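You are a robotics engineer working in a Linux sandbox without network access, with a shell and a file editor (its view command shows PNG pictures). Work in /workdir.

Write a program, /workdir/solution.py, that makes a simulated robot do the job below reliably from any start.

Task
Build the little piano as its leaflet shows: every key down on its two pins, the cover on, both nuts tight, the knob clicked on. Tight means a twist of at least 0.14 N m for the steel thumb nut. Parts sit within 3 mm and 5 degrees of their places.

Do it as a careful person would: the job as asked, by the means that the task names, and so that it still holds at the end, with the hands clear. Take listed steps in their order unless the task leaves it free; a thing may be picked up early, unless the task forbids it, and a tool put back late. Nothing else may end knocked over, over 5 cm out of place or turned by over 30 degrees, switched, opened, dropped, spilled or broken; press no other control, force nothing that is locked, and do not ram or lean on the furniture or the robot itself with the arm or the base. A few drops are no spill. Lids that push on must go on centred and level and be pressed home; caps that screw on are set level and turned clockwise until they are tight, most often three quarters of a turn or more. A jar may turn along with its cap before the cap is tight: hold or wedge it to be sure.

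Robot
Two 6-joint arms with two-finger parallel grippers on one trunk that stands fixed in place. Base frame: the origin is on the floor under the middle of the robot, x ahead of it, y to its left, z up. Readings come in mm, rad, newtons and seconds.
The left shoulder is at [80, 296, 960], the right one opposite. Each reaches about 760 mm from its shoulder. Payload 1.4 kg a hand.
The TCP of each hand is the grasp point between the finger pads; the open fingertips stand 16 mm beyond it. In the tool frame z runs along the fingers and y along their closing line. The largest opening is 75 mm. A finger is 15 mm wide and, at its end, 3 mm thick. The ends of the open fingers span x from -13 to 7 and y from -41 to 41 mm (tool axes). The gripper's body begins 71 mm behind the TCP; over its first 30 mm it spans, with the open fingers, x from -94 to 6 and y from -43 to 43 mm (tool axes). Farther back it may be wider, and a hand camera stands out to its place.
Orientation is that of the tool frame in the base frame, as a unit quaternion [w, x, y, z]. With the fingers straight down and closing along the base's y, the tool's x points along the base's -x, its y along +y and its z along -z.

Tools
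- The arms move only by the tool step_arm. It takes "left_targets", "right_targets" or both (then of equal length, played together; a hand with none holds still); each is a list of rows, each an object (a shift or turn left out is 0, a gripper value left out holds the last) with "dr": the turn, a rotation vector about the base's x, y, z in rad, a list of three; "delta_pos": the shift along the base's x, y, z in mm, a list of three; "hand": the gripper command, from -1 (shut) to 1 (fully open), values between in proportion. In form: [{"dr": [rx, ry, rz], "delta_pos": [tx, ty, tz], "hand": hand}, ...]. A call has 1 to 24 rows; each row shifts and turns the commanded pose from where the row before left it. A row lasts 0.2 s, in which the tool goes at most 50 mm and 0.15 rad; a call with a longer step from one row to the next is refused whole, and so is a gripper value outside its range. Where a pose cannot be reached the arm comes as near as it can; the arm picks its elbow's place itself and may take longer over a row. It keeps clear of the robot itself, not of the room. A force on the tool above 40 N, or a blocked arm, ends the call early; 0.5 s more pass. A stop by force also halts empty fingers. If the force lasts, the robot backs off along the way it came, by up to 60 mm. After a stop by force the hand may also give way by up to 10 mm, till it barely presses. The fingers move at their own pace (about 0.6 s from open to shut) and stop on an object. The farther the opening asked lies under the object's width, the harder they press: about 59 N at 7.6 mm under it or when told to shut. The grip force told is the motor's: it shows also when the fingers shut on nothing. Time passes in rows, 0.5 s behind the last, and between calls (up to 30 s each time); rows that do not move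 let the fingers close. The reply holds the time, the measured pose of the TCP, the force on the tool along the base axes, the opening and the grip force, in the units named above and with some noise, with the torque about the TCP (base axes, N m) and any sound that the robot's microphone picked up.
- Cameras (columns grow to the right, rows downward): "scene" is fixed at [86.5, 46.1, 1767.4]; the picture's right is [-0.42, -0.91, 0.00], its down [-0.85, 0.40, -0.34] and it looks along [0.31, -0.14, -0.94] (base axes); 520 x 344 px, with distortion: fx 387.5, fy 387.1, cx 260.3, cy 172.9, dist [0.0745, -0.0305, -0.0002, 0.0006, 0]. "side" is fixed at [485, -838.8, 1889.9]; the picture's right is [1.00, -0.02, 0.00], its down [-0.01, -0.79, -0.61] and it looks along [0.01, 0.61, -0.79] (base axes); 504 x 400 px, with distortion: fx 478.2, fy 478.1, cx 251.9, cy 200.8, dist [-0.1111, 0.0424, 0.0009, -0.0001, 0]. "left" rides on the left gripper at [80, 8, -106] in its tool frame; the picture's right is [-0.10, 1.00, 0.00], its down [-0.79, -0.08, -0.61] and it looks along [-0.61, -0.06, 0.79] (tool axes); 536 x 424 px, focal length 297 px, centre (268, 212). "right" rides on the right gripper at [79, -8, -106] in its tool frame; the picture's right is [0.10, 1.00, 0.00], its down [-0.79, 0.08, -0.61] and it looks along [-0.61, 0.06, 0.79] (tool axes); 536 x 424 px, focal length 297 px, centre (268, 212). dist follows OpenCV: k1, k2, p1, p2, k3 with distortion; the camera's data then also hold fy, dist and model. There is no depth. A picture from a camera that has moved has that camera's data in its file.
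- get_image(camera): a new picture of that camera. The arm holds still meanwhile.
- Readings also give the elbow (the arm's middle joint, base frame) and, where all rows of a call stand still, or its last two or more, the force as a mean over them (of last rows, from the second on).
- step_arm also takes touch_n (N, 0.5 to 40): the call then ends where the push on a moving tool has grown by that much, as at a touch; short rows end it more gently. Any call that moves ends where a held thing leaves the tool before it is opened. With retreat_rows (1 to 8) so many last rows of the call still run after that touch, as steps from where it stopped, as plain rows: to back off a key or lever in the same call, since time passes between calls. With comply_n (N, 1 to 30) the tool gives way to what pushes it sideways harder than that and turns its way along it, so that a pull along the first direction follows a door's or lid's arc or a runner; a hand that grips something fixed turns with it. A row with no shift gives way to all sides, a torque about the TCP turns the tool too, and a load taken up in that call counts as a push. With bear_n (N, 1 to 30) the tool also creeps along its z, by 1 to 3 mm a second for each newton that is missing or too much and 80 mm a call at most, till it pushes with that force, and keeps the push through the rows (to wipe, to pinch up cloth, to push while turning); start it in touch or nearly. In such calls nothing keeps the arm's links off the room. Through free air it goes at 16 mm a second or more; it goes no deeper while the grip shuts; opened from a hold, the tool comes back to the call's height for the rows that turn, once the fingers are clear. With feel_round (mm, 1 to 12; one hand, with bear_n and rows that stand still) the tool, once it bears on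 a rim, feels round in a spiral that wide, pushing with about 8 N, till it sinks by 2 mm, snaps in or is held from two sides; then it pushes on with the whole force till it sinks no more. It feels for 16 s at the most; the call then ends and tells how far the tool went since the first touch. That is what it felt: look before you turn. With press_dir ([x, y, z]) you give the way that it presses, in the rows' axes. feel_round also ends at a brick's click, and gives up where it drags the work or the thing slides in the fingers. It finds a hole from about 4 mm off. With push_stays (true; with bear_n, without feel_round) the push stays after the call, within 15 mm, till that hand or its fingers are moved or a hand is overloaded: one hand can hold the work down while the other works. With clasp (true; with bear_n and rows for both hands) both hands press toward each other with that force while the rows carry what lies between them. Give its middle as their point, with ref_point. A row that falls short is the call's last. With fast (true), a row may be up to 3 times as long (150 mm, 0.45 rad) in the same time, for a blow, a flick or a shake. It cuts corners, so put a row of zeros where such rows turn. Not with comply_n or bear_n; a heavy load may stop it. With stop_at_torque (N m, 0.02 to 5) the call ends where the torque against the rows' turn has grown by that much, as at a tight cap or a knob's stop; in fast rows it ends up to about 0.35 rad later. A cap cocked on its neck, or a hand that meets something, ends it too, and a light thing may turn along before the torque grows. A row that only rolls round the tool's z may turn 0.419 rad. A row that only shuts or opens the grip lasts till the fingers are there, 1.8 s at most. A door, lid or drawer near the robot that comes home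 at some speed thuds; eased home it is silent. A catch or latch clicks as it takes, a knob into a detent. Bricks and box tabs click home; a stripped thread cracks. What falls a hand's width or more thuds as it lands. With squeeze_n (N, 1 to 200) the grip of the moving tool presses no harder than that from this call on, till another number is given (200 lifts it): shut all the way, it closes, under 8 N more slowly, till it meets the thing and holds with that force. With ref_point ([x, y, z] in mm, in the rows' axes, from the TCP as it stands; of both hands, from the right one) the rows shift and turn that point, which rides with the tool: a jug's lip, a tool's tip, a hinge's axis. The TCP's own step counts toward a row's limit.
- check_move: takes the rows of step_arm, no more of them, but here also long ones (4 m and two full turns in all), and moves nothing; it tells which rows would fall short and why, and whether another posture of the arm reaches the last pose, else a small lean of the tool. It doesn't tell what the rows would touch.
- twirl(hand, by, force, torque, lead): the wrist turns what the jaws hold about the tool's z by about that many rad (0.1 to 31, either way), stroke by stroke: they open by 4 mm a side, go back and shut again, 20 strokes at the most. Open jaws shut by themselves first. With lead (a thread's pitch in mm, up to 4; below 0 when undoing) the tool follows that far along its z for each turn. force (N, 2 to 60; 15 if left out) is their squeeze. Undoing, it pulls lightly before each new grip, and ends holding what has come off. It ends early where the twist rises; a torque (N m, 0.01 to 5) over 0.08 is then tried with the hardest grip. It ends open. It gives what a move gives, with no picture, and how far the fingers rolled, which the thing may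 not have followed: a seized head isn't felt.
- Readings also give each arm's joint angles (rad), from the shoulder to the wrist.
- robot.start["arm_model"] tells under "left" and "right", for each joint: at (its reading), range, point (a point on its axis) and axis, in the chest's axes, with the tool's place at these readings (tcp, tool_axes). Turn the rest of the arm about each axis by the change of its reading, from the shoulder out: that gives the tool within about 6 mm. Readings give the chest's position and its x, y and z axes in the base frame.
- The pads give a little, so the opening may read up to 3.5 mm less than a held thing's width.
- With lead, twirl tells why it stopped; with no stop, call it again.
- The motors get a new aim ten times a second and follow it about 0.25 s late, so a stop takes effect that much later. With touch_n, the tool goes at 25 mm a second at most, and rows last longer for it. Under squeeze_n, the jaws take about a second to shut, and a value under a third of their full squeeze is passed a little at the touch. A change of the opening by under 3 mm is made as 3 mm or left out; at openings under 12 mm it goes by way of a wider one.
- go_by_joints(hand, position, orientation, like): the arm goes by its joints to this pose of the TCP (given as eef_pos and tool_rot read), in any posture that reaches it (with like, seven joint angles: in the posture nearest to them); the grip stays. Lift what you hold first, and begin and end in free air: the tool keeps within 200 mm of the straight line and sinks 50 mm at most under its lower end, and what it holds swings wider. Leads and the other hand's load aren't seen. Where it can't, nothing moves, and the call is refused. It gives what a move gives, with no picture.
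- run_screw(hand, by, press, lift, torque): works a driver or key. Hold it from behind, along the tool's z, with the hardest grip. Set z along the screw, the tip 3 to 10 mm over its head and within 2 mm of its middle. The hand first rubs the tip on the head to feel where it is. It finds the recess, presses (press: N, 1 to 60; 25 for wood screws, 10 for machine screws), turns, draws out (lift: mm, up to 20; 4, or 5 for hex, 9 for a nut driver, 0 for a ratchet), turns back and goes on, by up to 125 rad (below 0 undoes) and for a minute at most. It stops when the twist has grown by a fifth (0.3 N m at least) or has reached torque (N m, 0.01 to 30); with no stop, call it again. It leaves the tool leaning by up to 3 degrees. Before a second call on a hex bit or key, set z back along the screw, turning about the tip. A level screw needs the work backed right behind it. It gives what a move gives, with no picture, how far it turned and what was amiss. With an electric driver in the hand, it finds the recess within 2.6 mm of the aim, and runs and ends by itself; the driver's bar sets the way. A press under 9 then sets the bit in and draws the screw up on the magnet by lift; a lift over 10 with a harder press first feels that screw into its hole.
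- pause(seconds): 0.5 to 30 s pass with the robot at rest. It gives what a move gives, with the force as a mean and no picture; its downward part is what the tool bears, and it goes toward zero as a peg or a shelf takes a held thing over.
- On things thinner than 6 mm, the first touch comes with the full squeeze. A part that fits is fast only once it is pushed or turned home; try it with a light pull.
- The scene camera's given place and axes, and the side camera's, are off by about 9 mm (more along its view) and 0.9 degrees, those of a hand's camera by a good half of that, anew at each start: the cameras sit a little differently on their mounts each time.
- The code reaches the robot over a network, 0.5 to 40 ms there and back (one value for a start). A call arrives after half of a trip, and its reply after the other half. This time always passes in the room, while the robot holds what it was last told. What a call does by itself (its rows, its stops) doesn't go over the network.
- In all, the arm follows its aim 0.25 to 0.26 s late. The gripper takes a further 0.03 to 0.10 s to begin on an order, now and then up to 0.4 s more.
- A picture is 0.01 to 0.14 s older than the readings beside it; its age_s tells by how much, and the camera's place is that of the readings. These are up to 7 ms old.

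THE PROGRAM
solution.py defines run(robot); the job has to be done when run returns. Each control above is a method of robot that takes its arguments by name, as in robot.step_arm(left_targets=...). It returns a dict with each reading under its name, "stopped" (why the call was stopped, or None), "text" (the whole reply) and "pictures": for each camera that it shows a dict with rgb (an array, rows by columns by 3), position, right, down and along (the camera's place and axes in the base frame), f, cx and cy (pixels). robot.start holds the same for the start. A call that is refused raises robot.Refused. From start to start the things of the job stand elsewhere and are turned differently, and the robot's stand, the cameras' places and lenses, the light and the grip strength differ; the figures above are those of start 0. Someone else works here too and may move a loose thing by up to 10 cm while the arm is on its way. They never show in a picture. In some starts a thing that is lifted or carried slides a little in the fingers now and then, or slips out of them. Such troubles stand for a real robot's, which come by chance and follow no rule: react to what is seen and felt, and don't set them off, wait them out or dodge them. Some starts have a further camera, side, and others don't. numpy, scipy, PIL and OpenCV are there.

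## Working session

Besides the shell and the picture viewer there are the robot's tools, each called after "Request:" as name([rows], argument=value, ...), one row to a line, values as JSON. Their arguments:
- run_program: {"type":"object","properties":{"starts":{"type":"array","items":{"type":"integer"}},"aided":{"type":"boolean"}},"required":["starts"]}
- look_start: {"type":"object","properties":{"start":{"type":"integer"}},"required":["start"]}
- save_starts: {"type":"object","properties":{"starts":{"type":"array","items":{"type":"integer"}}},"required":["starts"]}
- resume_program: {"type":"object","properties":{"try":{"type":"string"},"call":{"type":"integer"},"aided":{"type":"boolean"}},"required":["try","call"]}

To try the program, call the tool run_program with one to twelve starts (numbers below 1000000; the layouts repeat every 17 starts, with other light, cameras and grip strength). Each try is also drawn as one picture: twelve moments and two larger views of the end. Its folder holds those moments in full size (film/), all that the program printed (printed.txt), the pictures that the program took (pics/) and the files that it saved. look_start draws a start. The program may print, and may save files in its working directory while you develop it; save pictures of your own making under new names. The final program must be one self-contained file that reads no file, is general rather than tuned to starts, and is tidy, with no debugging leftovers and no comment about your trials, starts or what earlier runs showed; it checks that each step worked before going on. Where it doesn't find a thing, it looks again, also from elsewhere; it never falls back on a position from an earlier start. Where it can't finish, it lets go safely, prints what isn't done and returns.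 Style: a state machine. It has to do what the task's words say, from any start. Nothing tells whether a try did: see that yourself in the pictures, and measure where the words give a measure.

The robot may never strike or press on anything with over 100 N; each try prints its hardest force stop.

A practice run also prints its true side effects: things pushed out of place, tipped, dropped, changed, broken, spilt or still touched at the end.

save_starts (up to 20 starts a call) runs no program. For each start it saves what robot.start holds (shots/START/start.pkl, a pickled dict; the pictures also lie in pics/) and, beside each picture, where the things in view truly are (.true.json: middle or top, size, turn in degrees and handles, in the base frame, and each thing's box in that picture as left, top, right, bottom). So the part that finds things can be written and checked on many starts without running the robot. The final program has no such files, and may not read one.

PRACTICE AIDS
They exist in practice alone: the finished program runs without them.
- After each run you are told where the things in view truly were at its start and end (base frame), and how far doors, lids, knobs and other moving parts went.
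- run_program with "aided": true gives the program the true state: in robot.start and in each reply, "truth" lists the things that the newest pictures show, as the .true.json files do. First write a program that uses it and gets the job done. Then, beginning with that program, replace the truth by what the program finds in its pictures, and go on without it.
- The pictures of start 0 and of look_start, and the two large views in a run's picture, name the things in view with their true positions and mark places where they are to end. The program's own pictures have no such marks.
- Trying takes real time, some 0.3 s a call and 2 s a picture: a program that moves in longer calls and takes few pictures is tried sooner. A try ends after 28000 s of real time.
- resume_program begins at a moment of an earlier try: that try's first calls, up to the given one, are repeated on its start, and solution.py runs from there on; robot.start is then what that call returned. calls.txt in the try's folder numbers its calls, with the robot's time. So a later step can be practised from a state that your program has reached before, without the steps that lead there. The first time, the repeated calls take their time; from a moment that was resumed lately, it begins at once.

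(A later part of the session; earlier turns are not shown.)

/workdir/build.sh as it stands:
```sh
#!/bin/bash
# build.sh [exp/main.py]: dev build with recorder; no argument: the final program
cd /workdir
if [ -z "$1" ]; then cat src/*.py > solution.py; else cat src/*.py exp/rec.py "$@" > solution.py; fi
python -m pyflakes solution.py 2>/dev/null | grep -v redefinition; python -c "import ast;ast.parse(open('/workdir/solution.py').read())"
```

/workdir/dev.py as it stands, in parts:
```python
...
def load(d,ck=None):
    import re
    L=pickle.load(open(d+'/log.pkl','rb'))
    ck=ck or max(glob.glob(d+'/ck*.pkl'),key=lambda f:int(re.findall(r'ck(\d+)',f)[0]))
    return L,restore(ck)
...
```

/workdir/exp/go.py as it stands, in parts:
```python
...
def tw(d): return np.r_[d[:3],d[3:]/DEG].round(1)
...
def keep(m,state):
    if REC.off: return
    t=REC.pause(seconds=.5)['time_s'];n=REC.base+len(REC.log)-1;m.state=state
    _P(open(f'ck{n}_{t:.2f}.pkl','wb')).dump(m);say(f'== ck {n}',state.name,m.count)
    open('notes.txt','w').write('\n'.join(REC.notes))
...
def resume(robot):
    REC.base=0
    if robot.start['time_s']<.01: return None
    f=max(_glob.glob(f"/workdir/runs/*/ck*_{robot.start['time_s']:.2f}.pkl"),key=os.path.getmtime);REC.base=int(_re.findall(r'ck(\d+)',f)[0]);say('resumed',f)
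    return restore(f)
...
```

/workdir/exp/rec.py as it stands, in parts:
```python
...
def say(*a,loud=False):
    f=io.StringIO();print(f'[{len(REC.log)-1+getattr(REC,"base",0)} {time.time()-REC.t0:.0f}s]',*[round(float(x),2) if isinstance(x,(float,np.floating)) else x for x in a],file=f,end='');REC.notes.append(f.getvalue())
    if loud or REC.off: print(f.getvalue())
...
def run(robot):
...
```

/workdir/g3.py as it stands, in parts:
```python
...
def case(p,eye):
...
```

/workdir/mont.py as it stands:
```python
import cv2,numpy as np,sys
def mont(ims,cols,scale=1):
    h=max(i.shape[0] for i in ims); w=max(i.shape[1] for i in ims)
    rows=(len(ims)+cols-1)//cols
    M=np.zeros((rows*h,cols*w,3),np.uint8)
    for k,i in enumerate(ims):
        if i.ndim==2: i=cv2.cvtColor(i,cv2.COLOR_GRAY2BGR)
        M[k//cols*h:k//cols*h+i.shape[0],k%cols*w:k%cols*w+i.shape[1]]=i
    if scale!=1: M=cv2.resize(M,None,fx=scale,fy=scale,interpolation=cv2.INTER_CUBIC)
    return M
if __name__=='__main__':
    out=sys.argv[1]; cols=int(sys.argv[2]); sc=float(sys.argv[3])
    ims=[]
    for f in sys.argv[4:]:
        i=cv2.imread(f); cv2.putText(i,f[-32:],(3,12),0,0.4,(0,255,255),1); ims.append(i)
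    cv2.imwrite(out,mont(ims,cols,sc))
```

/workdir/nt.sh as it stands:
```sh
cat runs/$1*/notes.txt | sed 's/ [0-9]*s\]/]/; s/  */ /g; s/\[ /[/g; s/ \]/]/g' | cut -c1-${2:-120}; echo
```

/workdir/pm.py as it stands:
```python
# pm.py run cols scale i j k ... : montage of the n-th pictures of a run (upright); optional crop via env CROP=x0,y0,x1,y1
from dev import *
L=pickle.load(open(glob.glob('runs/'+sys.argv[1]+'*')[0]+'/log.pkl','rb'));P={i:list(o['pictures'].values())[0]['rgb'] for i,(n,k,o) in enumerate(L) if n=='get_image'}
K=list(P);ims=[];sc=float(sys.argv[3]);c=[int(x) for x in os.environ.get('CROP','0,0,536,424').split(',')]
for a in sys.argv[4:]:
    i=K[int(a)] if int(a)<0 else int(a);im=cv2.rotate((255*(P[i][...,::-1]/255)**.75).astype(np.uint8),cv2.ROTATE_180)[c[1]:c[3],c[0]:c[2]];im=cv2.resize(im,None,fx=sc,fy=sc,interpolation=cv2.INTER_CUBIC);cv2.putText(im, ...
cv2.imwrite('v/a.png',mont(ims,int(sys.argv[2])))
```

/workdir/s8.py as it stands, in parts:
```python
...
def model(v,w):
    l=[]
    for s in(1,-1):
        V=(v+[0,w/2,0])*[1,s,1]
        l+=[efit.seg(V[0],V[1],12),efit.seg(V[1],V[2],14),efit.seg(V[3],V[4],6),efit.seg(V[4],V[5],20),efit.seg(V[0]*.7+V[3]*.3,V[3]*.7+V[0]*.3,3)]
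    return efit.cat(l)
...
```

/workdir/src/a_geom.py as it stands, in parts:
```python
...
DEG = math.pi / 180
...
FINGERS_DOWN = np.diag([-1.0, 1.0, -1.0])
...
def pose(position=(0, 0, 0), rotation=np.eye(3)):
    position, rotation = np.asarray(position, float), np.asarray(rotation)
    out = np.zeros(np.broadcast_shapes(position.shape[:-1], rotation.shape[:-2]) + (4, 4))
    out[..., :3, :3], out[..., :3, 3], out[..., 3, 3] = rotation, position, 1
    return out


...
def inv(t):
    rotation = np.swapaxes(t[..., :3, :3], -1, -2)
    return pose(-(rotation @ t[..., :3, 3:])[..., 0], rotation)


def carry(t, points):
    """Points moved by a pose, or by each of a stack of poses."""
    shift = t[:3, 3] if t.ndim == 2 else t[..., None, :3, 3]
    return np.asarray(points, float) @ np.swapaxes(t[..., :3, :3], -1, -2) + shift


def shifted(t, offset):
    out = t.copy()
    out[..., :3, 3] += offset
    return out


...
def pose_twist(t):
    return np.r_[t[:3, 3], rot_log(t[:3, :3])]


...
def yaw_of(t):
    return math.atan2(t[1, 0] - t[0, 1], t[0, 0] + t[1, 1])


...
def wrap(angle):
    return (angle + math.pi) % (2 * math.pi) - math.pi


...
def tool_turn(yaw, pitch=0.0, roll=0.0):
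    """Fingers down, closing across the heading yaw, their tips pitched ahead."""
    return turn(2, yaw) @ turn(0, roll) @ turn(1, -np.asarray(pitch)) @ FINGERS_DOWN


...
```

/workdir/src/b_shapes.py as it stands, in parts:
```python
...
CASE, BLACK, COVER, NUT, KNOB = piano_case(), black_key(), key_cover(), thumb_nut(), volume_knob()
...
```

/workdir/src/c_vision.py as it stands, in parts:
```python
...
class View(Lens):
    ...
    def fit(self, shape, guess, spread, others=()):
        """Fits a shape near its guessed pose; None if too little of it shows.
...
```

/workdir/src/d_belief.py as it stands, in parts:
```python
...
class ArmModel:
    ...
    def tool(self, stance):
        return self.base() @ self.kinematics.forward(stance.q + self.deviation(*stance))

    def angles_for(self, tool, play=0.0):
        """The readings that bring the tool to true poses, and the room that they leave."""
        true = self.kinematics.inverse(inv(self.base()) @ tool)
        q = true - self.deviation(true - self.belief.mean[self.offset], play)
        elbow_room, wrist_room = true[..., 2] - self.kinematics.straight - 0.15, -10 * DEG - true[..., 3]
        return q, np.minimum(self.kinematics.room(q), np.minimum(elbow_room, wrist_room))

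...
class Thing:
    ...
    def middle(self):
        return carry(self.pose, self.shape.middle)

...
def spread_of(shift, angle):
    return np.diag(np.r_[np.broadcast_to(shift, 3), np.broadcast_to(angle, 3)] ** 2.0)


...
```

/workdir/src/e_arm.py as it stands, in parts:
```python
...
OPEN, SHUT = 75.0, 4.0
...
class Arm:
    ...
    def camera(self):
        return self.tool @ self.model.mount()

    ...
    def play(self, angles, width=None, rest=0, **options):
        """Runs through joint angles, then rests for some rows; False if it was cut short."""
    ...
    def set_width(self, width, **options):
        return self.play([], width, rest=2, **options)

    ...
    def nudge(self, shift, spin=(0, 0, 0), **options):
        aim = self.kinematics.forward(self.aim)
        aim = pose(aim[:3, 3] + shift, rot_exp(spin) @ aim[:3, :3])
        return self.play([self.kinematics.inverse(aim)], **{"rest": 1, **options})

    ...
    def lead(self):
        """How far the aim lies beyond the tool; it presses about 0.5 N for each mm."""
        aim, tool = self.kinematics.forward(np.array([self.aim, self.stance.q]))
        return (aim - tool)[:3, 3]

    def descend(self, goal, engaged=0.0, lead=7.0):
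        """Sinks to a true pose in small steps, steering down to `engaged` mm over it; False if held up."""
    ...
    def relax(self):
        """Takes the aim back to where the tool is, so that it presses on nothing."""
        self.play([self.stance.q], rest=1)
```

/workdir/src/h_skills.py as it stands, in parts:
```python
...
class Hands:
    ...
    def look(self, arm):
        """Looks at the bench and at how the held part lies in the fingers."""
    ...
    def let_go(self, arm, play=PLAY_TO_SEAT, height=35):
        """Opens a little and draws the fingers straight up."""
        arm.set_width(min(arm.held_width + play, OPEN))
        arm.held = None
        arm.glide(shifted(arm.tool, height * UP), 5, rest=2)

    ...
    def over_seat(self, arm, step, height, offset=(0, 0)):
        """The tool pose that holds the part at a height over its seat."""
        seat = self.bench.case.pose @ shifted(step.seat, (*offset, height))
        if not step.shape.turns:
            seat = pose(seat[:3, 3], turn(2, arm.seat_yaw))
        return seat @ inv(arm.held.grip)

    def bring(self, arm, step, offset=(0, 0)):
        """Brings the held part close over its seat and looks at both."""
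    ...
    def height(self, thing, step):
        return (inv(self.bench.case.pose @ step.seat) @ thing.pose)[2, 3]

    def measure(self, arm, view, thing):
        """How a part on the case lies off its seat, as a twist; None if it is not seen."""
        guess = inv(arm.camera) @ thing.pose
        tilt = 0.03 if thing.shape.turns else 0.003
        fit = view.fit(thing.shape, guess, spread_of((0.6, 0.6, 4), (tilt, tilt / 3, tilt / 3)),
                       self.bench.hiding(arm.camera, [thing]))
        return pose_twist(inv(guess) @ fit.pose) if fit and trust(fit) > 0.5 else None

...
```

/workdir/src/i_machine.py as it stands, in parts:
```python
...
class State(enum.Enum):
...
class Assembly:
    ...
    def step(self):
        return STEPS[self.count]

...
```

View /workdir/runs/018_start19/film.png

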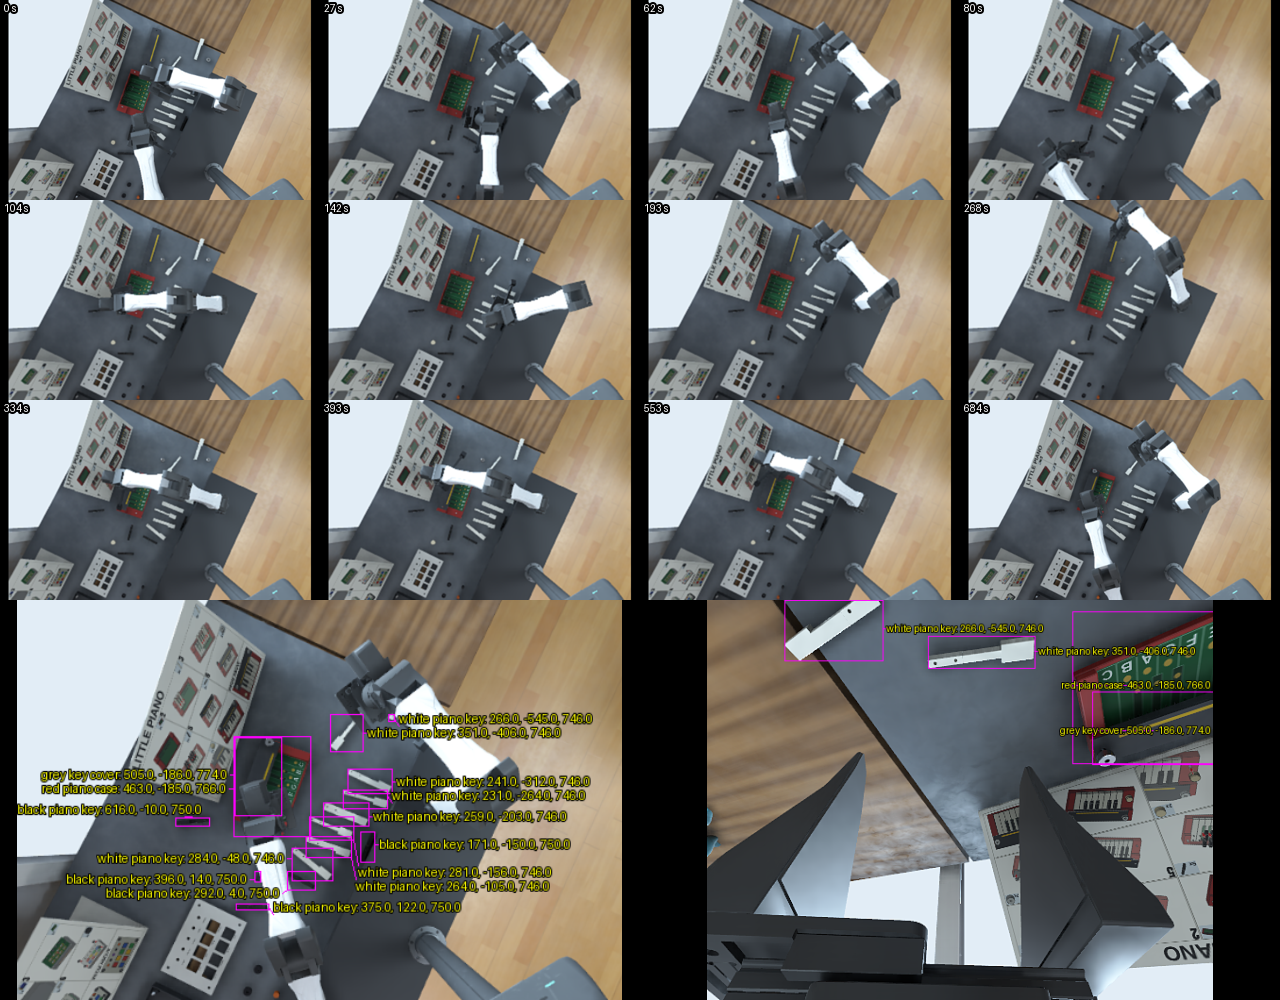

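```bash
cd /workdir && cat > u3.py <<'EOF'
from dev import *
d=glob.glob('runs/'+sys.argv[1]+'*')[0];L=pickle.load(open(d+'/log.pkl','rb'))
std=('time_s','left_','right_','chest')
for i,(n,kw,o) in enumerate(L):
    if isinstance(o,str): print(i,n,o);continue
    if n=='get_image' or n=='start': continue
    ex=[l for l in o['text'].split('\n') if l.strip() and not l.startswith(std)]
    if ex or n=='twirl':
        s=kw.get('hand') or ('left' if 'left_targets' in kw else 'right')
        print(i,n,o['time_s'],o[s+'_eef_pos'],o[s+'_width'],' | '.join(ex)[:330])
EOF
python u3.py 018_start19; bash nt.sh 018_start19 150 | grep '^\[' | grep -v "twirl" | sed -n '4,45p'
```

```text
1 step_arm 5.4 [285.7, 408.7, 1000.3] 74.9 left joints allow a turn about the tool's z of: [2.094, -2.094]
2 step_arm 6.1 [285.7, 408.7, 1000.3] 74.9 left joints allow a turn about the tool's z of: [2.094, -2.094]
3 step_arm 10.1 [285.0, -407.8, 998.2] 74.9 right joints allow a turn about the tool's z of: [2.094, -2.094]
5 step_arm 17.7 [451.8, -43.2, 944.1] 74.9 left joints allow a turn about the tool's z of: [3.142, -0.873]
6 step_arm 21.1 [368.8, -193.9, 913.7] 74.9 left joints allow a turn about the tool's z of: [0.698, -0.698]
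8 step_arm 26.7 [320.7, -86.0, 894.9] 74.9 left joints allow a turn about the tool's z of: [1.92, -2.269]
9 step_arm 31.6 [307.2, -42.1, 895.0] 74.9 left joints allow a turn about the tool's z of: [0.698, -3.491]
11 step_arm 37.2 [337.9, 23.0, 896.4] 74.9 left joints allow a turn about the tool's z of: [2.094, -2.094]
12 step_arm 42.1 [387.5, 33.7, 915.3] 74.9 left joints allow a turn about the tool's z of: [2.967, -1.047]
14 step_arm 47.8 [237.8, -137.7, 934.9] 74.9 left joints allow a turn about the tool's z of: [2.443, -1.745]
15 step_arm 48.7 [237.8, -137.7, 935.0] 74.9 left joints allow a turn about the tool's z of: [2.443, -1.745]
17 step_arm 54.3 [363.8, 4.8, 847.4] 3.8 left joints allow a turn about the tool's z of: [3.491, -0.698]
18 step_arm 56.4 [364.9, 8.0, 848.1] 3.8 left joints allow a turn about the tool's z of: [3.491, -0.698]
20 step_arm 62.2 [342.6, -60.4, 850.8] 3.8 left joints allow a turn about the tool's z of: [2.094, -1.92]
21 step_arm 67.5 [305.6, -165.4, 897.5] 3.8 left joints allow a turn about the tool's z of: [0.698, -0.349]
22 step_arm 69.1 [305.5, -165.5, 897.5] 3.8 left joints allow a turn about the tool's z of: [0.698, -0.349]
24 step_arm 74.7 [360.8, -14.7, 895.2] 3.8 left joints allow a turn about the tool's z of: [2.094, -2.094]
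25 step_arm 80.0 [387.0, 50.3, 911.7] 3.8 left joints allow a turn about the tool's z of: [3.142, -1.047]
27 step_arm 85.5 [297.4, 410.2, 1004.2] 3.8 left joints allow a turn about the tool's z of: [2.094, -2.094]
28 step_arm 86.2 [297.3, 410.2, 1004.2] 3.8 left joints allow a turn about the tool's z of: [2.094, -2.094]
29 step_arm 91.6 [429.7, -234.5, 891.4] 74.9 right joints allow a turn about the tool's z of: [2.618, -1.571]
31 step_arm 97.2 [372.3, -206.4, 905.6] 74.9 right joints allow a turn about the tool's z of: [0.873, -3.316]
32 step_arm 98.5 [372.3, -206.4, 905.6] 74.9 right joints allow a turn about the tool's z of: [0.873, -3.316]
34 step_arm 104.1 [457.2, -159.6, 865.0] 74.9 right joints allow a turn about the tool's z of: [2.269, -1.745]
35 step_arm 108.7 [514.5, -81.7, 843.3] 74.9 right joints allow a turn about the tool's z of: [3.142, -0.873]
37 step_arm 114.3 [441.0, -229.9, 864.5] 74.9 right joints allow a turn about the tool's z of: [1.92, -2.269]
38 step_arm 119.6 [377.6, -285.2, 904.8] 74.9 right joints allow a turn about the tool's z of: [0.698, -3.665]
39 step_arm 120.6 [377.6, -285.3, 904.7] 74.9 right joints allow a turn about the tool's z of: [0.698, -3.665]
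41 step_arm 126.2 [364.7, -189.6, 847.1] 4.9 right joints allow a turn about the tool's z of: [1.92, -2.269]
42 step_arm 131.5 [369.2, -82.3, 843.7] 4.9 right joints allow a turn about the tool's z of: [2.967, -1.222]
44 step_arm 136.7 [515.5, -338.3, 880.5] 4.9 right joints allow a turn about the tool's z of: [3.491, -0.698]
46 step_arm 141.8 [264.6, -242.0, 929.4] 4.9 right joints allow a turn about the tool's z of: [3.316, -1.047]
48 step_arm 147.5 [296.5, -131.1, 910.6] 4.9 right joints allow a turn about the tool's z of: [1.571, -2.618]
49 step_arm 152.3 [389.2, -78.6, 905.3] 4.9 right joints allow a turn about the tool's z of: [0.698, -3.491]
51 step_arm 161.0 [339.1, -81.5, 909.1] 4.9 right joints allow a turn about the tool's z of: [2.094, -2.094]
52 step_arm 166.3 [362.3, -36.0, 951.0] 4.9 right joints allow a turn about the tool's z of: [3.665, -0.349]
53 step_arm 168.1 [362.3, -36.0, 951.0] 4.9 right joints allow a turn about the tool's z of: [3.665, -0.349]
55 step_arm 180.3 [322.5, -55.6, 871.0] 4.9 right joints allow a turn about the tool's z of: [3.491, -0.698]
57 step_arm 189.2 [330.1, -365.0, 973.7] 4.9 right joints allow a turn about the tool's z of: [2.443, -1.745]
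58 step_arm 192.6 [291.8, -413.3, 1002.0] 4.9 right joints allow a turn about the tool's z of: [2.094, -2.094]
59 step_arm 197.9 [473.9, 163.4, 922.8] 3.8 left joints allow a turn about the tool's z of: [0.873, -3.316]
60 step_arm 201.2 [463.7, 49.6, 885.7] 3.8 left joints allow a turn about the tool's z of: [0.524, -3.665]
62 step_arm 211.2 [351.6, 380.7, 991.4] 3.8 left joints allow a turn about the tool's z of: [1.745, -2.443]
63 step_arm 214.6 [295.6, 410.6, 1003.9] 3.8 left joints allow a turn about the tool's z of: [2.094, -2.094]
64 step_arm 219.9 [373.7, -299.4, 926.1] 4.9 right joints allow a turn about the tool's z of: [2.793, -1.396]
66 step_arm 233.3 [327.9, -382.5, 894.9] 4.9 right joints allow a turn about the tool's z of: [1.396, -2.793]
67 step_arm 236.6 [327.5, -414.2, 894.0] 4.9 right joints allow a turn about the tool's z of: [1.047, -3.142]
69 step_arm 247.8 [220.5, -166.2, 903.9] 4.9 right joints allow a turn about the tool's z of: [1.222, -2.967]
71 step_arm 256.8 [243.3, -382.6, 923.0] 4.9 right joints allow a turn about the tool's z of: [1.047, -3.316]
72 step_arm 258.6 [243.3, -382.6, 923.0] 4.9 right joints allow a turn about the tool's z of: [1.047, -3.316]
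74 step_arm 267.6 [484.6, -429.9, 931.1] 4.9 right joints allow a turn about the tool's z of: [0.698, -3.316]
76 step_arm 283.0 [339.3, -517.0, 912.3] 4.9 right joints allow a turn about the tool's z of: [2.967, -1.222]
77 step_arm 286.6 [328.8, -538.4, 912.5] 4.9 right joints allow a turn about the tool's z of: [3.491, -0.698]
79 step_arm 294.7 [229.7, -485.4, 909.8] 4.9 right joints allow a turn about the tool's z of: [2.094, -2.269]
80 step_arm 300.0 [220.5, -461.3, 910.7] 4.9 right joints allow a turn about the tool's z of: [0.524, -3.665]
81 step_arm 301.3 [220.5, -461.3, 910.7] 4.9 right joints allow a turn about the tool's z of: [0.524, -3.665]
84 step_arm 307.7 [502.0, -453.3, 807.0] 64.4 right joints allow a turn about the tool's z of: [0.873, -3.142]
86 step_arm 310.0 [501.8, -452.1, 785.2] 64.4 right joints allow a turn about the tool's z of: [0.873, -3.142]
88 step_arm 311.1 [502.1, -452.4, 779.2] 64.4 right joints allow a turn about the tool's z of: [0.873, -3.142]
89 step_arm 312.0 [503.4, -452.8, 778.1] 64.4 right joints allow a turn about the tool's z of: [0.873, -3.142]
90 step_arm 312.9 [502.5, -452.2, 773.5] 64.4 right joints allow a turn about the tool's z of: [0.873, -3.142]
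91 step_arm 313.8 [502.6, -453.0, 770.9] 64.4 right joints allow a turn about the tool's z of: [0.873, -3.142]
92 step_arm 314.8 [501.0, -452.6, 767.0] 64.4 right joints allow a turn about the tool's z of: [0.873, -3.142]
93 step_arm 315.7 [499.9, -452.7, 765.9] 64.4 right joints allow a turn about the tool's z of: [0.873, -3.142]
94 step_arm 316.6 [501.8, -453.3, 765.2] 64.4 right joints allow a turn about the tool's z of: [0.873, -3.142]
95 step_arm 317.6 [501.8, -453.6, 764.8] 64.4 right joints allow a turn about the tool's z of: [0.873, -3.142]
96 step_arm 318.5 [501.9, -453.8, 763.7] 64.4 right joints allow a turn about the tool's z of: [0.873, -3.142]
97 step_arm 319.4 [502.4, -453.7, 761.5] 64.4 right joints allow a turn about the tool's z of: [0.873, -3.142]
98 step_arm 321.1 [502.2, -453.2, 761.1] 49.3 right joints allow a turn about the tool's z of: [0.873, -3.142]
99 step_arm 323.0 [499.4, -452.3, 778.8] 49.3 right joints allow a turn about the tool's z of: [0.873, -3.142]
101 step_arm 327.7 [451.9, -197.4, 833.4] 49.3 right joints allow a turn about the tool's z of: [0.349, -3.84]
103 step_arm 329.9 [465.9, -194.0, 816.0] 49.3 right joints allow a turn about the tool's z of: [0.349, -3.84]
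105 step_arm 333.2 [506.5, -189.7, 813.7] 49.3 right joints allow a turn about the tool's z of: [0.349, -3.84]
107 step_arm 334.4 [506.3, -190.8, 811.4] 49.3 right joints allow a turn about the tool's z of: [0.349, -3.84]
108 step_arm 335.3 [507.7, -191.7, 810.0] 49.3 right joints allow a turn about the tool's z of: [0.349, -3.84]
109 step_arm 336.3 [507.9, -191.9, 808.2] 49.3 right joints allow a turn about the tool's z of: [0.349, -3.84]
110 step_arm 337.2 [508.3, -191.9, 807.0] 49.3 right joints allow a turn about the tool's z of: [0.349, -3.84]
111 step_arm 338.1 [508.2, -191.9, 806.1] 49.3 right joints allow a turn about the tool's z of: [0.349, -3.84]
112 step_arm 339.1 [509.4, -191.7, 804.6] 49.3 right joints allow a turn about the tool's z of: [0.349, -3.84]
113 step_arm 340.0 [509.3, -191.7, 804.5] 49.3 right joints allow a turn about the tool's z of: [0.349, -3.84]
114 step_arm 340.9 [509.0, -191.7, 803.6] 49.3 right joints allow a turn about the tool's z of: [0.349, -3.84]
115 step_arm 341.9 [509.0, -191.7, 803.7] 49.3 right joints allow a turn about the tool's z of: [0.349, -3.84]
116 step_arm 342.8 [509.0, -191.8, 803.6] 49.3 right joints allow a turn about the tool's z of: [0.349, -3.84]
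117 step_arm 343.7 [508.7, -191.4, 803.6] 49.3 right joints allow a turn about the tool's z of: [0.349, -3.84]
118 step_arm 344.6 [508.7, -191.0, 803.7] 49.3 right joints allow a turn about the tool's z of: [0.349, -3.84]
119 step_arm 345.6 [508.7, -191.0, 803.6] 49.3 right joints allow a turn about the tool's z of: [0.349, -3.84]
120 step_arm 346.5 [508.5, -190.2, 803.6] 49.3 right joints allow a turn about the tool's z of: [0.349, -3.84]
121 step_arm 347.4 [508.5, -190.5, 803.6] 49.3 right joints allow a turn about the tool's z of: [0.349, -3.84]
122 step_arm 348.4 [508.6, -190.7, 803.5] 49.3 right joints allow a turn about the tool's z of: [0.349, -3.84]
123 step_arm 349.3 [507.2, -191.1, 803.3] 49.3 right joints allow a turn about the tool's z of: [0.349, -3.84]
124 step_arm 350.2 [506.2, -191.0, 798.7] 49.3 right joints allow a turn about the tool's z of: [0.349, -3.84]
125 step_arm 351.1 [506.1, -191.4, 796.9] 49.3 right joints allow a turn about the tool's z of: [0.349, -3.84]
126 step_arm 352.1 [506.1, -191.5, 796.3] 49.3 right joints allow a turn about the tool's z of: [0.349, -3.84]
127 step_arm 353.0 [506.2, -191.5, 796.1] 49.3 right joints allow a turn about the tool's z of: [0.349, -3.84]
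128 step_arm 353.9 [506.2, -191.5, 796.0] 49.3 right joints allow a turn about the tool's z of: [0.349, -3.84]
129 step_arm 354.9 [506.3, -191.5, 796.0] 49.3 right joints allow a turn about the tool's z of: [0.349, -3.84]
130 step_arm 355.8 [506.3, -191.5, 795.9] 49.3 right joints allow a turn about the tool's z of: [0.349, -3.84]
131 step_arm 356.7 [506.3, -191.5, 795.8] 49.3 right joints allow a turn about the tool's z of: [0.349, -3.84]
133 step_arm 358.4 [506.1, -191.8, 789.8] 56.3 right joints allow a turn about the tool's z of: [0.349, -3.84]
134 step_arm 360.7 [505.0, -192.3, 817.8] 56.3 right joints allow a turn about the tool's z of: [0.349, -3.84]
135 step_arm 361.9 [505.3, -192.4, 820.1] 74.9 right joints allow a turn about the tool's z of: [0.349, -3.84]
138 step_arm 368.4 [229.2, -508.3, 845.8] 35.0 right joints allow a turn about the tool's z of: [2.618, -1.745]
139 step_arm 371.4 [193.2, -519.3, 801.7] 35.0 right joints allow a turn about the tool's z of: [2.793, -1.396]
141 step_arm 373.4 [193.1, -519.5, 780.5] 35.0 right joints allow a turn about the tool's z of: [2.793, -1.396]
143 step_arm 374.6 [192.8, -519.6, 776.5] 35.0 right joints allow a turn about the tool's z of: [2.793, -1.396]
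144 step_arm 375.5 [193.6, -519.8, 772.8] 35.0 right joints allow a turn about the tool's z of: [2.793, -1.396]
145 step_arm 376.4 [193.6, -518.7, 769.3] 35.0 right joints allow a turn about the tool's z of: [2.793, -1.396]
146 step_arm 377.3 [194.1, -518.9, 766.6] 35.0 right joints allow a turn about the tool's z of: [2.793, -1.396]
147 step_arm 378.3 [193.7, -519.0, 765.4] 35.0 right joints allow a turn about the tool's z of: [2.793, -1.396]
148 step_arm 379.2 [194.3, -519.4, 763.8] 35.0 right joints allow a turn about the tool's z of: [2.793, -1.396]
149 step_arm 380.1 [193.7, -518.9, 762.1] 35.0 right joints allow a turn about the tool's z of: [2.793, -1.396]
150 step_arm 381.1 [194.2, -519.4, 760.5] 35.0 right joints allow a turn about the tool's z of: [2.793, -1.396]
151 step_arm 382.0 [194.1, -519.4, 760.5] 35.0 right joints allow a turn about the tool's z of: [2.793, -1.396]
152 step_arm 382.9 [193.3, -519.1, 760.0] 35.0 right joints allow a turn about the tool's z of: [2.793, -1.396]
153 step_arm 384.1 [193.7, -519.3, 759.6] 19.6 right joints allow a turn about the tool's z of: [2.793, -1.396]
154 step_arm 386.0 [192.3, -516.7, 782.1] 19.6 right joints allow a turn about the tool's z of: [2.793, -1.396]
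157 step_arm 392.5 [497.6, -266.1, 855.5] 19.6 right joints allow a turn about the tool's z of: [3.316, -0.873]
158 step_arm 395.9 [493.8, -84.0, 844.8] 19.6 right joints allow a turn about the tool's z of: [0.698, -0.698]
160 step_arm 397.9 [494.1, -82.4, 831.1] 19.6 right joints allow a turn about the tool's z of: [0.873, -0.698]
162 step_arm 399.1 [493.6, -84.1, 824.5] 19.6 right joints allow a turn about the tool's z of: [1.047, -0.698]
163 step_arm 400.1 [494.3, -83.0, 824.1] 19.6 right joints allow a turn about the tool's z of: [0.873, -0.698]
164 step_arm 401.0 [494.6, -83.3, 822.2] 19.6 right joints allow a turn about the tool's z of: [0.873, -0.698]
165 step_arm 401.9 [495.4, -82.8, 822.0] 19.6 right joints allow a turn about the tool's z of: [1.047, -0.698]
166 step_arm 402.8 [493.0, -84.2, 816.7] 19.6 right joints allow a turn about the tool's z of: [1.047, -0.698]
167 step_arm 403.8 [494.4, -82.4, 817.7] 19.6 right joints allow a turn about the tool's z of: [1.047, -0.698]
168 step_arm 404.7 [494.6, -83.2, 817.3] 19.6 right joints allow a turn about the tool's z of: [1.222, -0.698]
169 step_arm 405.6 [494.2, -85.0, 814.1] 19.6 right joints allow a turn about the tool's z of: [1.047, -0.698]
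170 step_arm 406.6 [494.2, -84.7, 813.9] 19.6 right joints allow a turn about the tool's z of: [1.745, -0.698]
171 step_arm 407.5 [494.5, -84.6, 813.8] 19.6 right joints allow a turn about the tool's z of: [1.745, -0.698]
172 step_arm 408.4 [494.4, -84.6, 813.6] 19.6 right joints allow a turn about the tool's z of: [3.491, -0.698]
173 step_arm 409.4 [494.6, -84.8, 813.2] 19.6 right joints allow a turn about the tool's z of: [3.491, -0.698]
176 twirl 431.7 [489.9, -78.0, 810.4] 0.0 fingers rolled: 3.142 | strokes: 2 | stopped: the grip shut on nothing
178 step_arm 433.1 [489.5, -78.2, 810.2] 26.9 right joints allow a turn about the tool's z of: [0.175, -4.014]
179 step_arm 435.4 [488.1, -78.6, 838.0] 26.9 right joints allow a turn about the tool's z of: [0.175, -1.222]
180 step_arm 437.1 [488.5, -78.7, 838.4] 74.5 right joints allow a turn about the tool's z of: [0.175, -1.396]
183 step_arm 443.8 [412.6, -408.9, 837.2] 34.6 right joints allow a turn about the tool's z of: [2.094, -2.094]
184 step_arm 445.7 [415.2, -410.3, 799.3] 34.6 right joints allow a turn about the tool's z of: [2.094, -2.094]
186 step_arm 447.8 [415.9, -410.8, 779.3] 34.6 right joints allow a turn about the tool's z of: [2.094, -2.094]
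188 step_arm 448.9 [414.8, -409.2, 773.2] 34.6 right joints allow a turn about the tool's z of: [2.094, -2.094]
189 step_arm 449.8 [415.7, -409.5, 771.0] 34.6 right joints allow a turn about the tool's z of: [2.094, -2.094]
190 step_arm 450.8 [415.8, -409.6, 768.5] 34.6 right joints allow a turn about the tool's z of: [2.094, -2.094]
191 step_arm 451.7 [415.3, -409.7, 765.9] 34.6 right joints allow a turn about the tool's z of: [2.094, -2.094]
192 step_arm 452.6 [413.2, -408.4, 761.7] 34.6 right joints allow a turn about the tool's z of: [2.094, -2.094]
193 step_arm 453.6 [415.1, -408.7, 761.7] 34.6 right joints allow a turn about the tool's z of: [2.094, -2.094]
194 step_arm 454.5 [415.3, -408.7, 761.1] 34.6 right joints allow a turn about the tool's z of: [2.094, -2.094]
195 step_arm 455.4 [414.7, -408.6, 759.3] 34.6 right joints allow a turn about the tool's z of: [2.094, -2.094]
196 step_arm 456.4 [416.4, -408.9, 758.5] 34.6 right joints allow a turn about the tool's z of: [2.094, -2.094]
197 step_arm 457.5 [415.7, -408.7, 758.7] 19.9 right joints allow a turn about the tool's z of: [2.094, -2.094]
198 step_arm 459.4 [412.3, -408.5, 777.2] 19.9 right joints allow a turn about the tool's z of: [2.094, -2.094]
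201 step_arm 466.0 [515.1, -281.8, 840.9] 19.9 right joints allow a turn about the tool's z of: [3.491, -0.698]
202 step_arm 468.1 [516.9, -279.0, 840.7] 19.9 right joints allow a turn about the tool's z of: [3.491, -0.698]
204 step_arm 471.3 [516.8, -272.0, 818.8] 19.9 right joints allow a turn about the tool's z of: [3.316, -0.698]
206 step_arm 472.4 [517.6, -272.4, 816.3] 19.9 right joints allow a turn about the tool's z of: [3.316, -0.698]
207 step_arm 473.4 [518.0, -271.9, 814.1] 19.9 right joints allow a turn about the tool's z of: [3.316, -0.698]
208 step_arm 474.3 [517.2, -272.5, 810.4] 19.9 right joints allow a turn about the tool's z of: [3.316, -0.698]
209 step_arm 475.2 [517.3, -272.6, 809.2] 19.9 right joints allow a turn about the tool's z of: [3.316, -0.698]
210 step_arm 476.2 [517.2, -272.5, 809.1] 19.9 right joints allow a turn about the tool's z of: [3.316, -0.698]
211 step_arm 477.1 [517.2, -272.8, 807.7] 19.9 right joints allow a turn about the tool's z of: [3.316, -0.698]
212 step_arm 478.0 [517.4, -272.5, 807.6] 19.9 right joints allow a turn about the tool's z of: [3.316, -0.698]
213 step_arm 479.0 [517.5, -272.2, 806.1] 19.2 right joints allow a turn about the tool's z of: [3.316, -0.698]
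214 step_arm 479.9 [517.4, -272.1, 806.0] 19.2 right joints allow a turn about the tool's z of: [3.316, -0.698]
215 step_arm 480.8 [517.5, -272.2, 805.8] 19.2 right joints allow a turn about the tool's z of: [3.316, -0.698]
216 step_arm 481.8 [517.6, -272.2, 805.8] 19.2 right joints allow a turn about the tool's z of: [3.316, -0.698]
217 step_arm 482.7 [517.6, -272.6, 805.7] 19.2 right joints allow a turn about the tool's z of: [3.316, -0.698]
218 step_arm 483.6 [517.9, -272.8, 805.4] 19.2 right joints allow a turn about the tool's z of: [3.316, -0.698]
221 twirl 552.5 [517.7, -279.6, 782.4] 74.5 fingers rolled: 3.019 | strokes: 5
223 twirl 606.0 [516.9, -276.7, 773.1] 62.3 fingers rolled: 0.052 | strokes: 3 | stopped: the arm has no room for the strokes
225 step_arm 607.0 [516.9, -276.7, 773.1] 61.9 right joints allow a turn about the tool's z of: [0.0, -4.189]
226 step_arm 609.4 [513.9, -277.7, 784.5] 61.2 right joints allow a turn about the tool's z of: [0.0, -4.189]
227 step_arm 610.5 [514.4, -277.4, 797.4] 74.9 right joints allow a turn about the tool's z of: [0.0, -4.189]
230 step_arm 617.2 [293.6, -416.2, 1000.0] 74.9 right joints allow a turn about the tool's z of: [2.094, -2.094]
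231 step_arm 619.1 [293.4, -416.6, 999.9] 74.9 right joints allow a turn about the tool's z of: [2.094, -2.094]
232 step_arm 624.5 [457.1, 94.5, 805.9] 36.0 left joints allow a turn about the tool's z of: [2.094, -2.094]
233 step_arm 625.2 [457.1, 94.5, 805.9] 36.0 left joints allow a turn about the tool's z of: [2.094, -2.094]
235 step_arm 627.6 [457.5, 94.0, 784.4] 36.0 left joints allow a turn about the tool's z of: [2.094, -2.094]
237 step_arm 628.7 [457.0, 93.8, 780.2] 36.0 left joints allow a turn about the tool's z of: [2.094, -2.094]
238 step_arm 629.6 [457.0, 93.2, 775.8] 36.0 left joints allow a turn about the tool's z of: [2.094, -2.094]
239 step_arm 630.6 [456.5, 93.2, 772.4] 36.0 left joints allow a turn about the tool's z of: [2.094, -2.094]
240 step_arm 631.5 [456.1, 93.2, 769.0] 36.0 left joints allow a turn about the tool's z of: [2.094, -2.094]
241 step_arm 632.4 [456.1, 93.4, 767.5] 36.0 left joints allow a turn about the tool's z of: [2.094, -2.094]
242 step_arm 633.4 [456.3, 93.7, 765.4] 36.0 left joints allow a turn about the tool's z of: [2.094, -2.094]
243 step_arm 634.3 [456.2, 94.0, 763.5] 36.0 left joints allow a turn about the tool's z of: [2.094, -2.094]
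244 step_arm 635.2 [456.2, 93.8, 763.3] 36.0 left joints allow a turn about the tool's z of: [2.094, -2.094]
245 step_arm 636.1 [456.2, 93.6, 762.9] 36.0 left joints allow a turn about the tool's z of: [2.094, -2.094]
246 step_arm 637.1 [456.5, 94.0, 762.7] 36.0 left joints allow a turn about the tool's z of: [2.094, -2.094]
247 step_arm 638.0 [456.2, 94.5, 760.8] 36.0 left joints allow a turn about the tool's z of: [2.094, -2.094]
248 step_arm 639.1 [457.9, 93.7, 760.9] 20.3 left joints allow a turn about the tool's z of: [2.094, -2.094]
249 step_arm 641.1 [455.3, 95.4, 780.5] 20.3 left joints allow a turn about the tool's z of: [2.094, -2.094]
252 step_arm 646.6 [411.2, -98.5, 834.1] 20.3 left joints allow a turn about the tool's z of: [2.094, -2.094]
254 step_arm 648.8 [409.5, -98.7, 813.3] 20.3 left joints allow a turn about the tool's z of: [2.094, -2.094]
256 step_arm 649.9 [409.9, -100.3, 813.1] 20.3 left joints allow a turn about the tool's z of: [2.094, -2.094]
257 step_arm 650.8 [410.3, -100.1, 808.7] 20.3 left joints allow a turn about the tool's z of: [2.094, -2.094]
258 step_arm 651.7 [410.1, -99.4, 806.4] 20.3 left joints allow a turn about the tool's z of: [2.094, -2.094]
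259 step_arm 652.7 [410.2, -99.2, 805.0] 20.3 left joints allow a turn about the tool's z of: [2.094, -2.094]
260 step_arm 653.6 [410.7, -99.4, 805.0] 20.3 left joints allow a turn about the tool's z of: [2.094, -2.094]
261 step_arm 654.5 [410.9, -99.6, 803.1] 20.3 left joints allow a turn about the tool's z of: [2.094, -2.094]
262 step_arm 655.5 [410.9, -99.4, 802.2] 20.3 left joints allow a turn about the tool's z of: [2.094, -2.094]
263 step_arm 656.4 [410.9, -99.0, 800.3] 20.3 left joints allow a turn about the tool's z of: [2.094, -2.094]
264 step_arm 657.3 [410.8, -99.1, 800.1] 20.3 left joints allow a turn about the tool's z of: [2.094, -2.094]
265 step_arm 658.2 [411.4, -99.1, 797.5] 20.3 left joints allow a turn about the tool's z of: [2.094, -2.094]
266 step_arm 659.2 [410.6, -99.2, 795.5] 20.3 left joints allow a turn about the tool's z of: [2.094, -2.094]
267 step_arm 660.1 [411.1, -99.2, 795.5] 20.3 left joints allow a turn about the tool's z of: [2.094, -2.094]
268 step_arm 661.0 [411.2, -99.2, 794.2] 20.3 left joints allow a turn about the tool's z of: [2.094, -2.094]
269 step_arm 662.0 [411.2, -99.4, 793.9] 20.3 left joints allow a turn about the tool's z of: [2.094, -2.094]
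270 step_arm 662.9 [411.6, -99.7, 792.4] 20.3 left joints allow a turn about the tool's z of: [2.094, -2.094]
273 step_arm 665.0 [411.4, -100.0, 792.2] 20.3 left joints allow a turn about the tool's z of: [2.094, -2.094]
274 step_arm 666.0 [411.6, -100.1, 792.0] 20.3 left joints allow a turn about the tool's z of: [2.094, -2.094]
275 step_arm 666.9 [411.9, -99.6, 791.4] 20.3 left joints allow a turn about the tool's z of: [2.094, -2.094]
276 step_arm 667.8 [411.8, -99.9, 791.5] 20.3 left joints allow a turn about the tool's z of: [2.094, -2.094]
277 step_arm 668.8 [411.8, -100.0, 791.3] 20.3 left joints allow a turn about the tool's z of: [2.094, -2.094]
278 step_arm 669.7 [411.9, -99.9, 791.0] 20.3 left joints allow a turn about the tool's z of: [2.094, -2.094]
279 step_arm 670.6 [411.4, -100.4, 790.5] 20.3 left joints allow a turn about the tool's z of: [2.094, -2.094]
280 step_arm 671.5 [411.5, -100.3, 790.3] 20.3 left joints allow a turn about the tool's z of: [2.094, -2.094]
281 step_arm 672.5 [411.4, -100.4, 790.0] 20.3 left joints allow a turn about the tool's z of: [2.094, -2.094]
282 step_arm 673.4 [411.8, -99.9, 789.8] 20.3 left joints allow a turn about the tool's z of: [2.094, -2.094]
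283 step_arm 674.3 [411.6, -100.0, 789.5] 20.3 left joints allow a turn about the tool's z of: [2.094, -2.094]
284 step_arm 675.3 [411.5, -100.1, 789.2] 20.3 left joints allow a turn about the tool's z of: [2.094, -2.094]
285 step_arm 676.2 [411.4, -100.1, 789.0] 20.3 left joints allow a turn about the tool's z of: [2.094, -2.094]
286 step_arm 677.1 [411.5, -100.2, 788.8] 20.3 left joints allow a turn about the tool's z of: [2.094, -2.094]
287 step_arm 678.2 [411.1, -100.7, 793.2] 20.3 left joints allow a turn about the tool's z of: [2.094, -2.094]
289 step_arm 679.6 [410.7, -100.3, 791.9] 27.3 left joints allow a turn about the tool's z of: [2.094, -2.094]
290 step_arm 681.9 [410.6, -98.9, 818.0] 27.3 left joints allow a turn about the tool's z of: [2.094, -2.094]
291 step_arm 683.3 [411.1, -99.3, 822.4] 74.9 left joints allow a turn about the tool's z of: [2.094, -2.094]
[83] == ck 83 CHOOSE 13
[83] MOUNT cover [494. -441.] -81 R at [8. -0. 20.] yaw -0 tilt 12 
[98] grasp w 49.3 off [0.6 0.2 -1.7]
[100] held [-0. 0.1 -0.1 0.1 -0. 0.] 49.3 0
[102] held [0.1 0.1 -0. 0.1 0. 0.] 49.3 2
[104] held [-0. 0.1 0. 0.1 0. 0.] 49.3 1
[106] held [-0.1 0.1 0. 0.1 -0. 0.] 49.3 2
[132] held [0. 0.1 -0. 0.1 -0.1 0.] 49.3 1
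[132] height [0.6 -1.9 7.2 -0.5 -0. -0.3] [0.9 -0.8 -7.6]
[136] measure [0.2 -1.5 0.2 -0.1 0.2 -0.1]
[137] == ck 137 CHOOSE 14
[137] MOUNT nut [190. -511.] 0 R at [0. 0. 17.] yaw -18 tilt 0 
[153] grasp w 19.6 off [0.4 -0.2 -0.1]
[155] held [0. 0. 0. 0. 0. 0.] 19.6 1
[156] == ck 156 TIGHTEN 14
[159] held [-0.3 -0.1 -0.1 0.1 0.1 -0.] 19.6 5
[161] held [-0.1 -0.1 -0.2 0. 0. -0.] 19.6 5
[174] held [-0.1 -0. -0.1 0. 0. -0.] 19.6 3
[174] height [-0.2 -1. 10.2 0.1 -0.4 -151.7] [0.8 -0.3 -7.2]
[175] == ck 175 END 14
[176] tool [-8.7 -4.8 25.8 -6.9 171.6 2.]
[181] measure None
[182] == ck 182 CHOOSE 15
[182] MOUNT nut [409. -405.] 0 R at [0. 0. 17.] yaw -17 tilt 0 
[197] grasp w 19.9 off [0.5 0.1 0.2]
[199] held [0.1 -0.2 -0. 0.1 0. 0.] 19.9 1
[200] == ck 200 TIGHTEN 15
[203] held [0. 0. 0. 0. 0. 0.] 19.9 3
[205] held [-0.1 0. 0.2 0. -0. 0.] 19.9 1
[219] held [-2.6 0.9 -0.4 -0. -0. -0.] 19.2 1
[219] height [2.8 -1.7 11.9 0.2 -0.1 -177.5] [2.6 0.8 -7.3]
[220] == ck 220 END 15
[221] tool [0.1 -0.5 -1.2 47.9 163.4 -0.7]
[223] tool [-3.3 -1.9 -10.4 49.3 164.4 -1.7]
[228] measure [-0.3 -0.5 6.8 -0. -0. -0.]
[229] == ck 229 CHOOSE 16
[229] MOUNT knob [453. 100.] 0 L at [-2. 1. 18.] yaw -27 tilt 15 
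[248] grasp w 20.3 off [0.9 -0.3 -0.3]
[250] held [0.8 -0.6 0. -0.1 -0.1 0.] 20.3 1
[251] == ck 251 PRESS 16
[253] held [0.7 -0.5 0.3 0. -0.1 0.] 20.3 2
[255] held [0.7 -0.5 0.2 0. -0.1 0.] 20.3 1
```

```bash
cd /workdir
sed -i "s/std=('time_s','left_','right_','chest')/std=('time_s','left_','right_','chest','left joints','right joints')/" u3.py
CROP=140,150,400,400 python pm.py 018_start19 4 1.25 161 174 177 219 228 255 271 292
```

```text
(no output)
```

View /workdir/v/a.png

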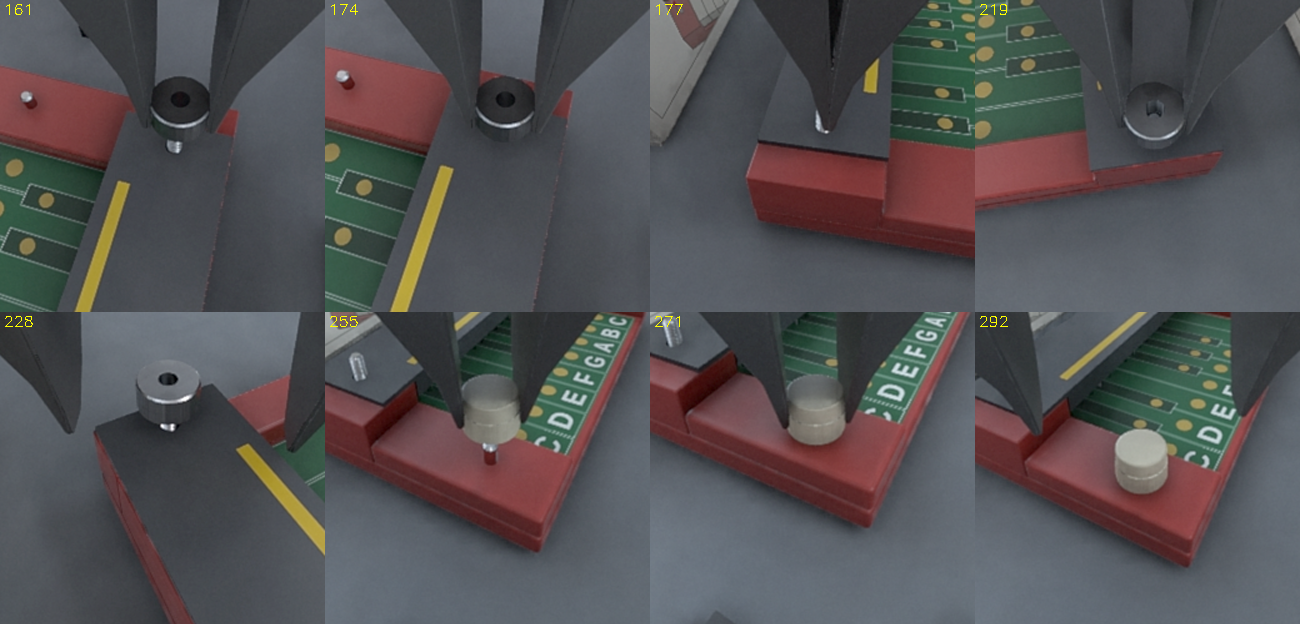

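```bash
cd /workdir && cat > exp/x3.py <<'EOF'
def extra(o): return [l[:80] for l in o['text'].split('\n') if l.strip() and not l.startswith(('time_s','left','right','chest'))]
def _tighten(m,go=True):
    thing,hold=m.plan;arm=hold.arm;h=m.hands;step=m.step;b=m.bench
    if go:
        h.bring(arm,step,(0,-1))
        arm.descend(h.over_seat(arm,step,0,(0,-1)),step.catch);h.look(arm);h.height(thing,step)
    def line(t):
        d=inv(b.case.pose@step.seat)@arm.tool
        say(t,d[:3,3].round(1),'J6',round(arm.stance.q[5]/DEG),'lag',round((arm.aim-arm.stance.q)[5]/DEG,1),'lead',arm.lead.round(),'Tz',arm.torque[2],'Fz',arm.force[2],'w',arm.width,extra(arm.reply))
    def at(yaw,z): return pose(carry(b.case.pose@step.seat,(0,-1,z)),tool_turn(yaw))
    axis=carry(b.case.pose@step.seat,(0,-1,0));head=math.atan2(*(axis-arm.kinematics.base)[1::-1])
    yaws=head+np.arange(120,-121,-5)*DEG;ok=arm.model.angles_for(np.array([at(y,18) for y in yaws]))[1]>0.08
    y0=yaw_of(arm.tool@pose((0,0,0),FINGERS_DOWN));k=np.abs(wrap(yaws-y0)).argmin();hi=lo=k
    while hi>0 and ok[hi-1]: hi-=1
    while lo<len(yaws)-1 and ok[lo+1]: lo+=1
    say('range',(yaws[[hi,k,lo]]-head)/DEG)
    arm.set_width(0,squeeze_n=20);line('squeezed')
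    tight=False
    for n in range(7):
        base=None
        for j in range(k,lo,4):
            z=(arm.tool[2,3]-axis[2])
            q=arm.model.angles_for(np.array([at(y,z-(6 if n==0 else 1)) for y in yaws[j+1:min(j+4,lo)+1]]))[0]
            arm.play(list(q),rest=1);line(f' s{n}')
            if abs(arm.torque[2])>0.45 or abs((arm.aim-arm.stance.q)[5])>12*DEG: tight=True;break
        arm.relax();line('relaxed')
        arm.set_width(36);thing.holder,thing.carrier,thing.seat=None,b.case,step.seat;arm.held=None
        v=b.look(arm)[0];f=v.fit(NUT,inv(arm.camera)@shifted(thing.pose,(0,0,5)),spread_of((1,1,4),.003));say('nut',f and (tw(pose_twist(inv(thing.pose)@arm.camera@f.pose)),round(f.support,2)),'case',b.case.middle[:2].round(1),round(yaw_of(b.case.pose)/DEG,1))
        if tight: break
        j=np.abs(wrap(yaws-yaw_of(arm.tool@pose((0,0,0),FINGERS_DOWN)))).argmin()
        arm.play(list(arm.model.angles_for(np.array([at(y,20) for y in yaws[hi:j+1][::-1]]))[0]),rest=2);k=hi;line('back')
        arm.set_width(0,squeeze_n=20);line('gripped')
    h.let_go(arm,16);arm.set_width(OPEN,squeeze_n=200);h.measure(arm,b.look(arm)[0],thing);m.count+=1
    return State.CHOOSE
def _press(m):
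    thing,hold=m.plan;arm=hold.arm;h=m.hands;step=m.step;b=m.bench
    h.bring(arm,step)
    arm.descend(h.over_seat(arm,step,0),step.catch);h.look(arm);h.height(thing,step)
    keep(m,State.END)
    for k in range(11):
        arm.nudge((0,0,-10),rest=2);say('  push',tw(pose_twist(inv(b.case.pose@step.seat)@thing.pose))[:3],arm.lead.round(),arm.force.round(),extra(arm.reply))
        if 'click' in arm.reply['text'] or arm.reply['stopped']: break
    arm.relax();h.look(arm);h.height(thing,step)
    thing.holder,thing.carrier,thing.seat=None,b.case,step.seat
    h.let_go(arm);arm.set_width(OPEN);h.measure(arm,b.look(arm)[0],thing);m.count+=1
    return State.CHOOSE
Assembly.tighten=_tighten;Assembly.press=_press
def main(robot):
    m=resume(robot)
    try: m.run(_tighten(m,False))
    finally: say('END count',m.count,'troubles',m.troubles,loud=True)
EOF
./build.sh exp/go.py exp/x3.py
```

```text
(no output)
```

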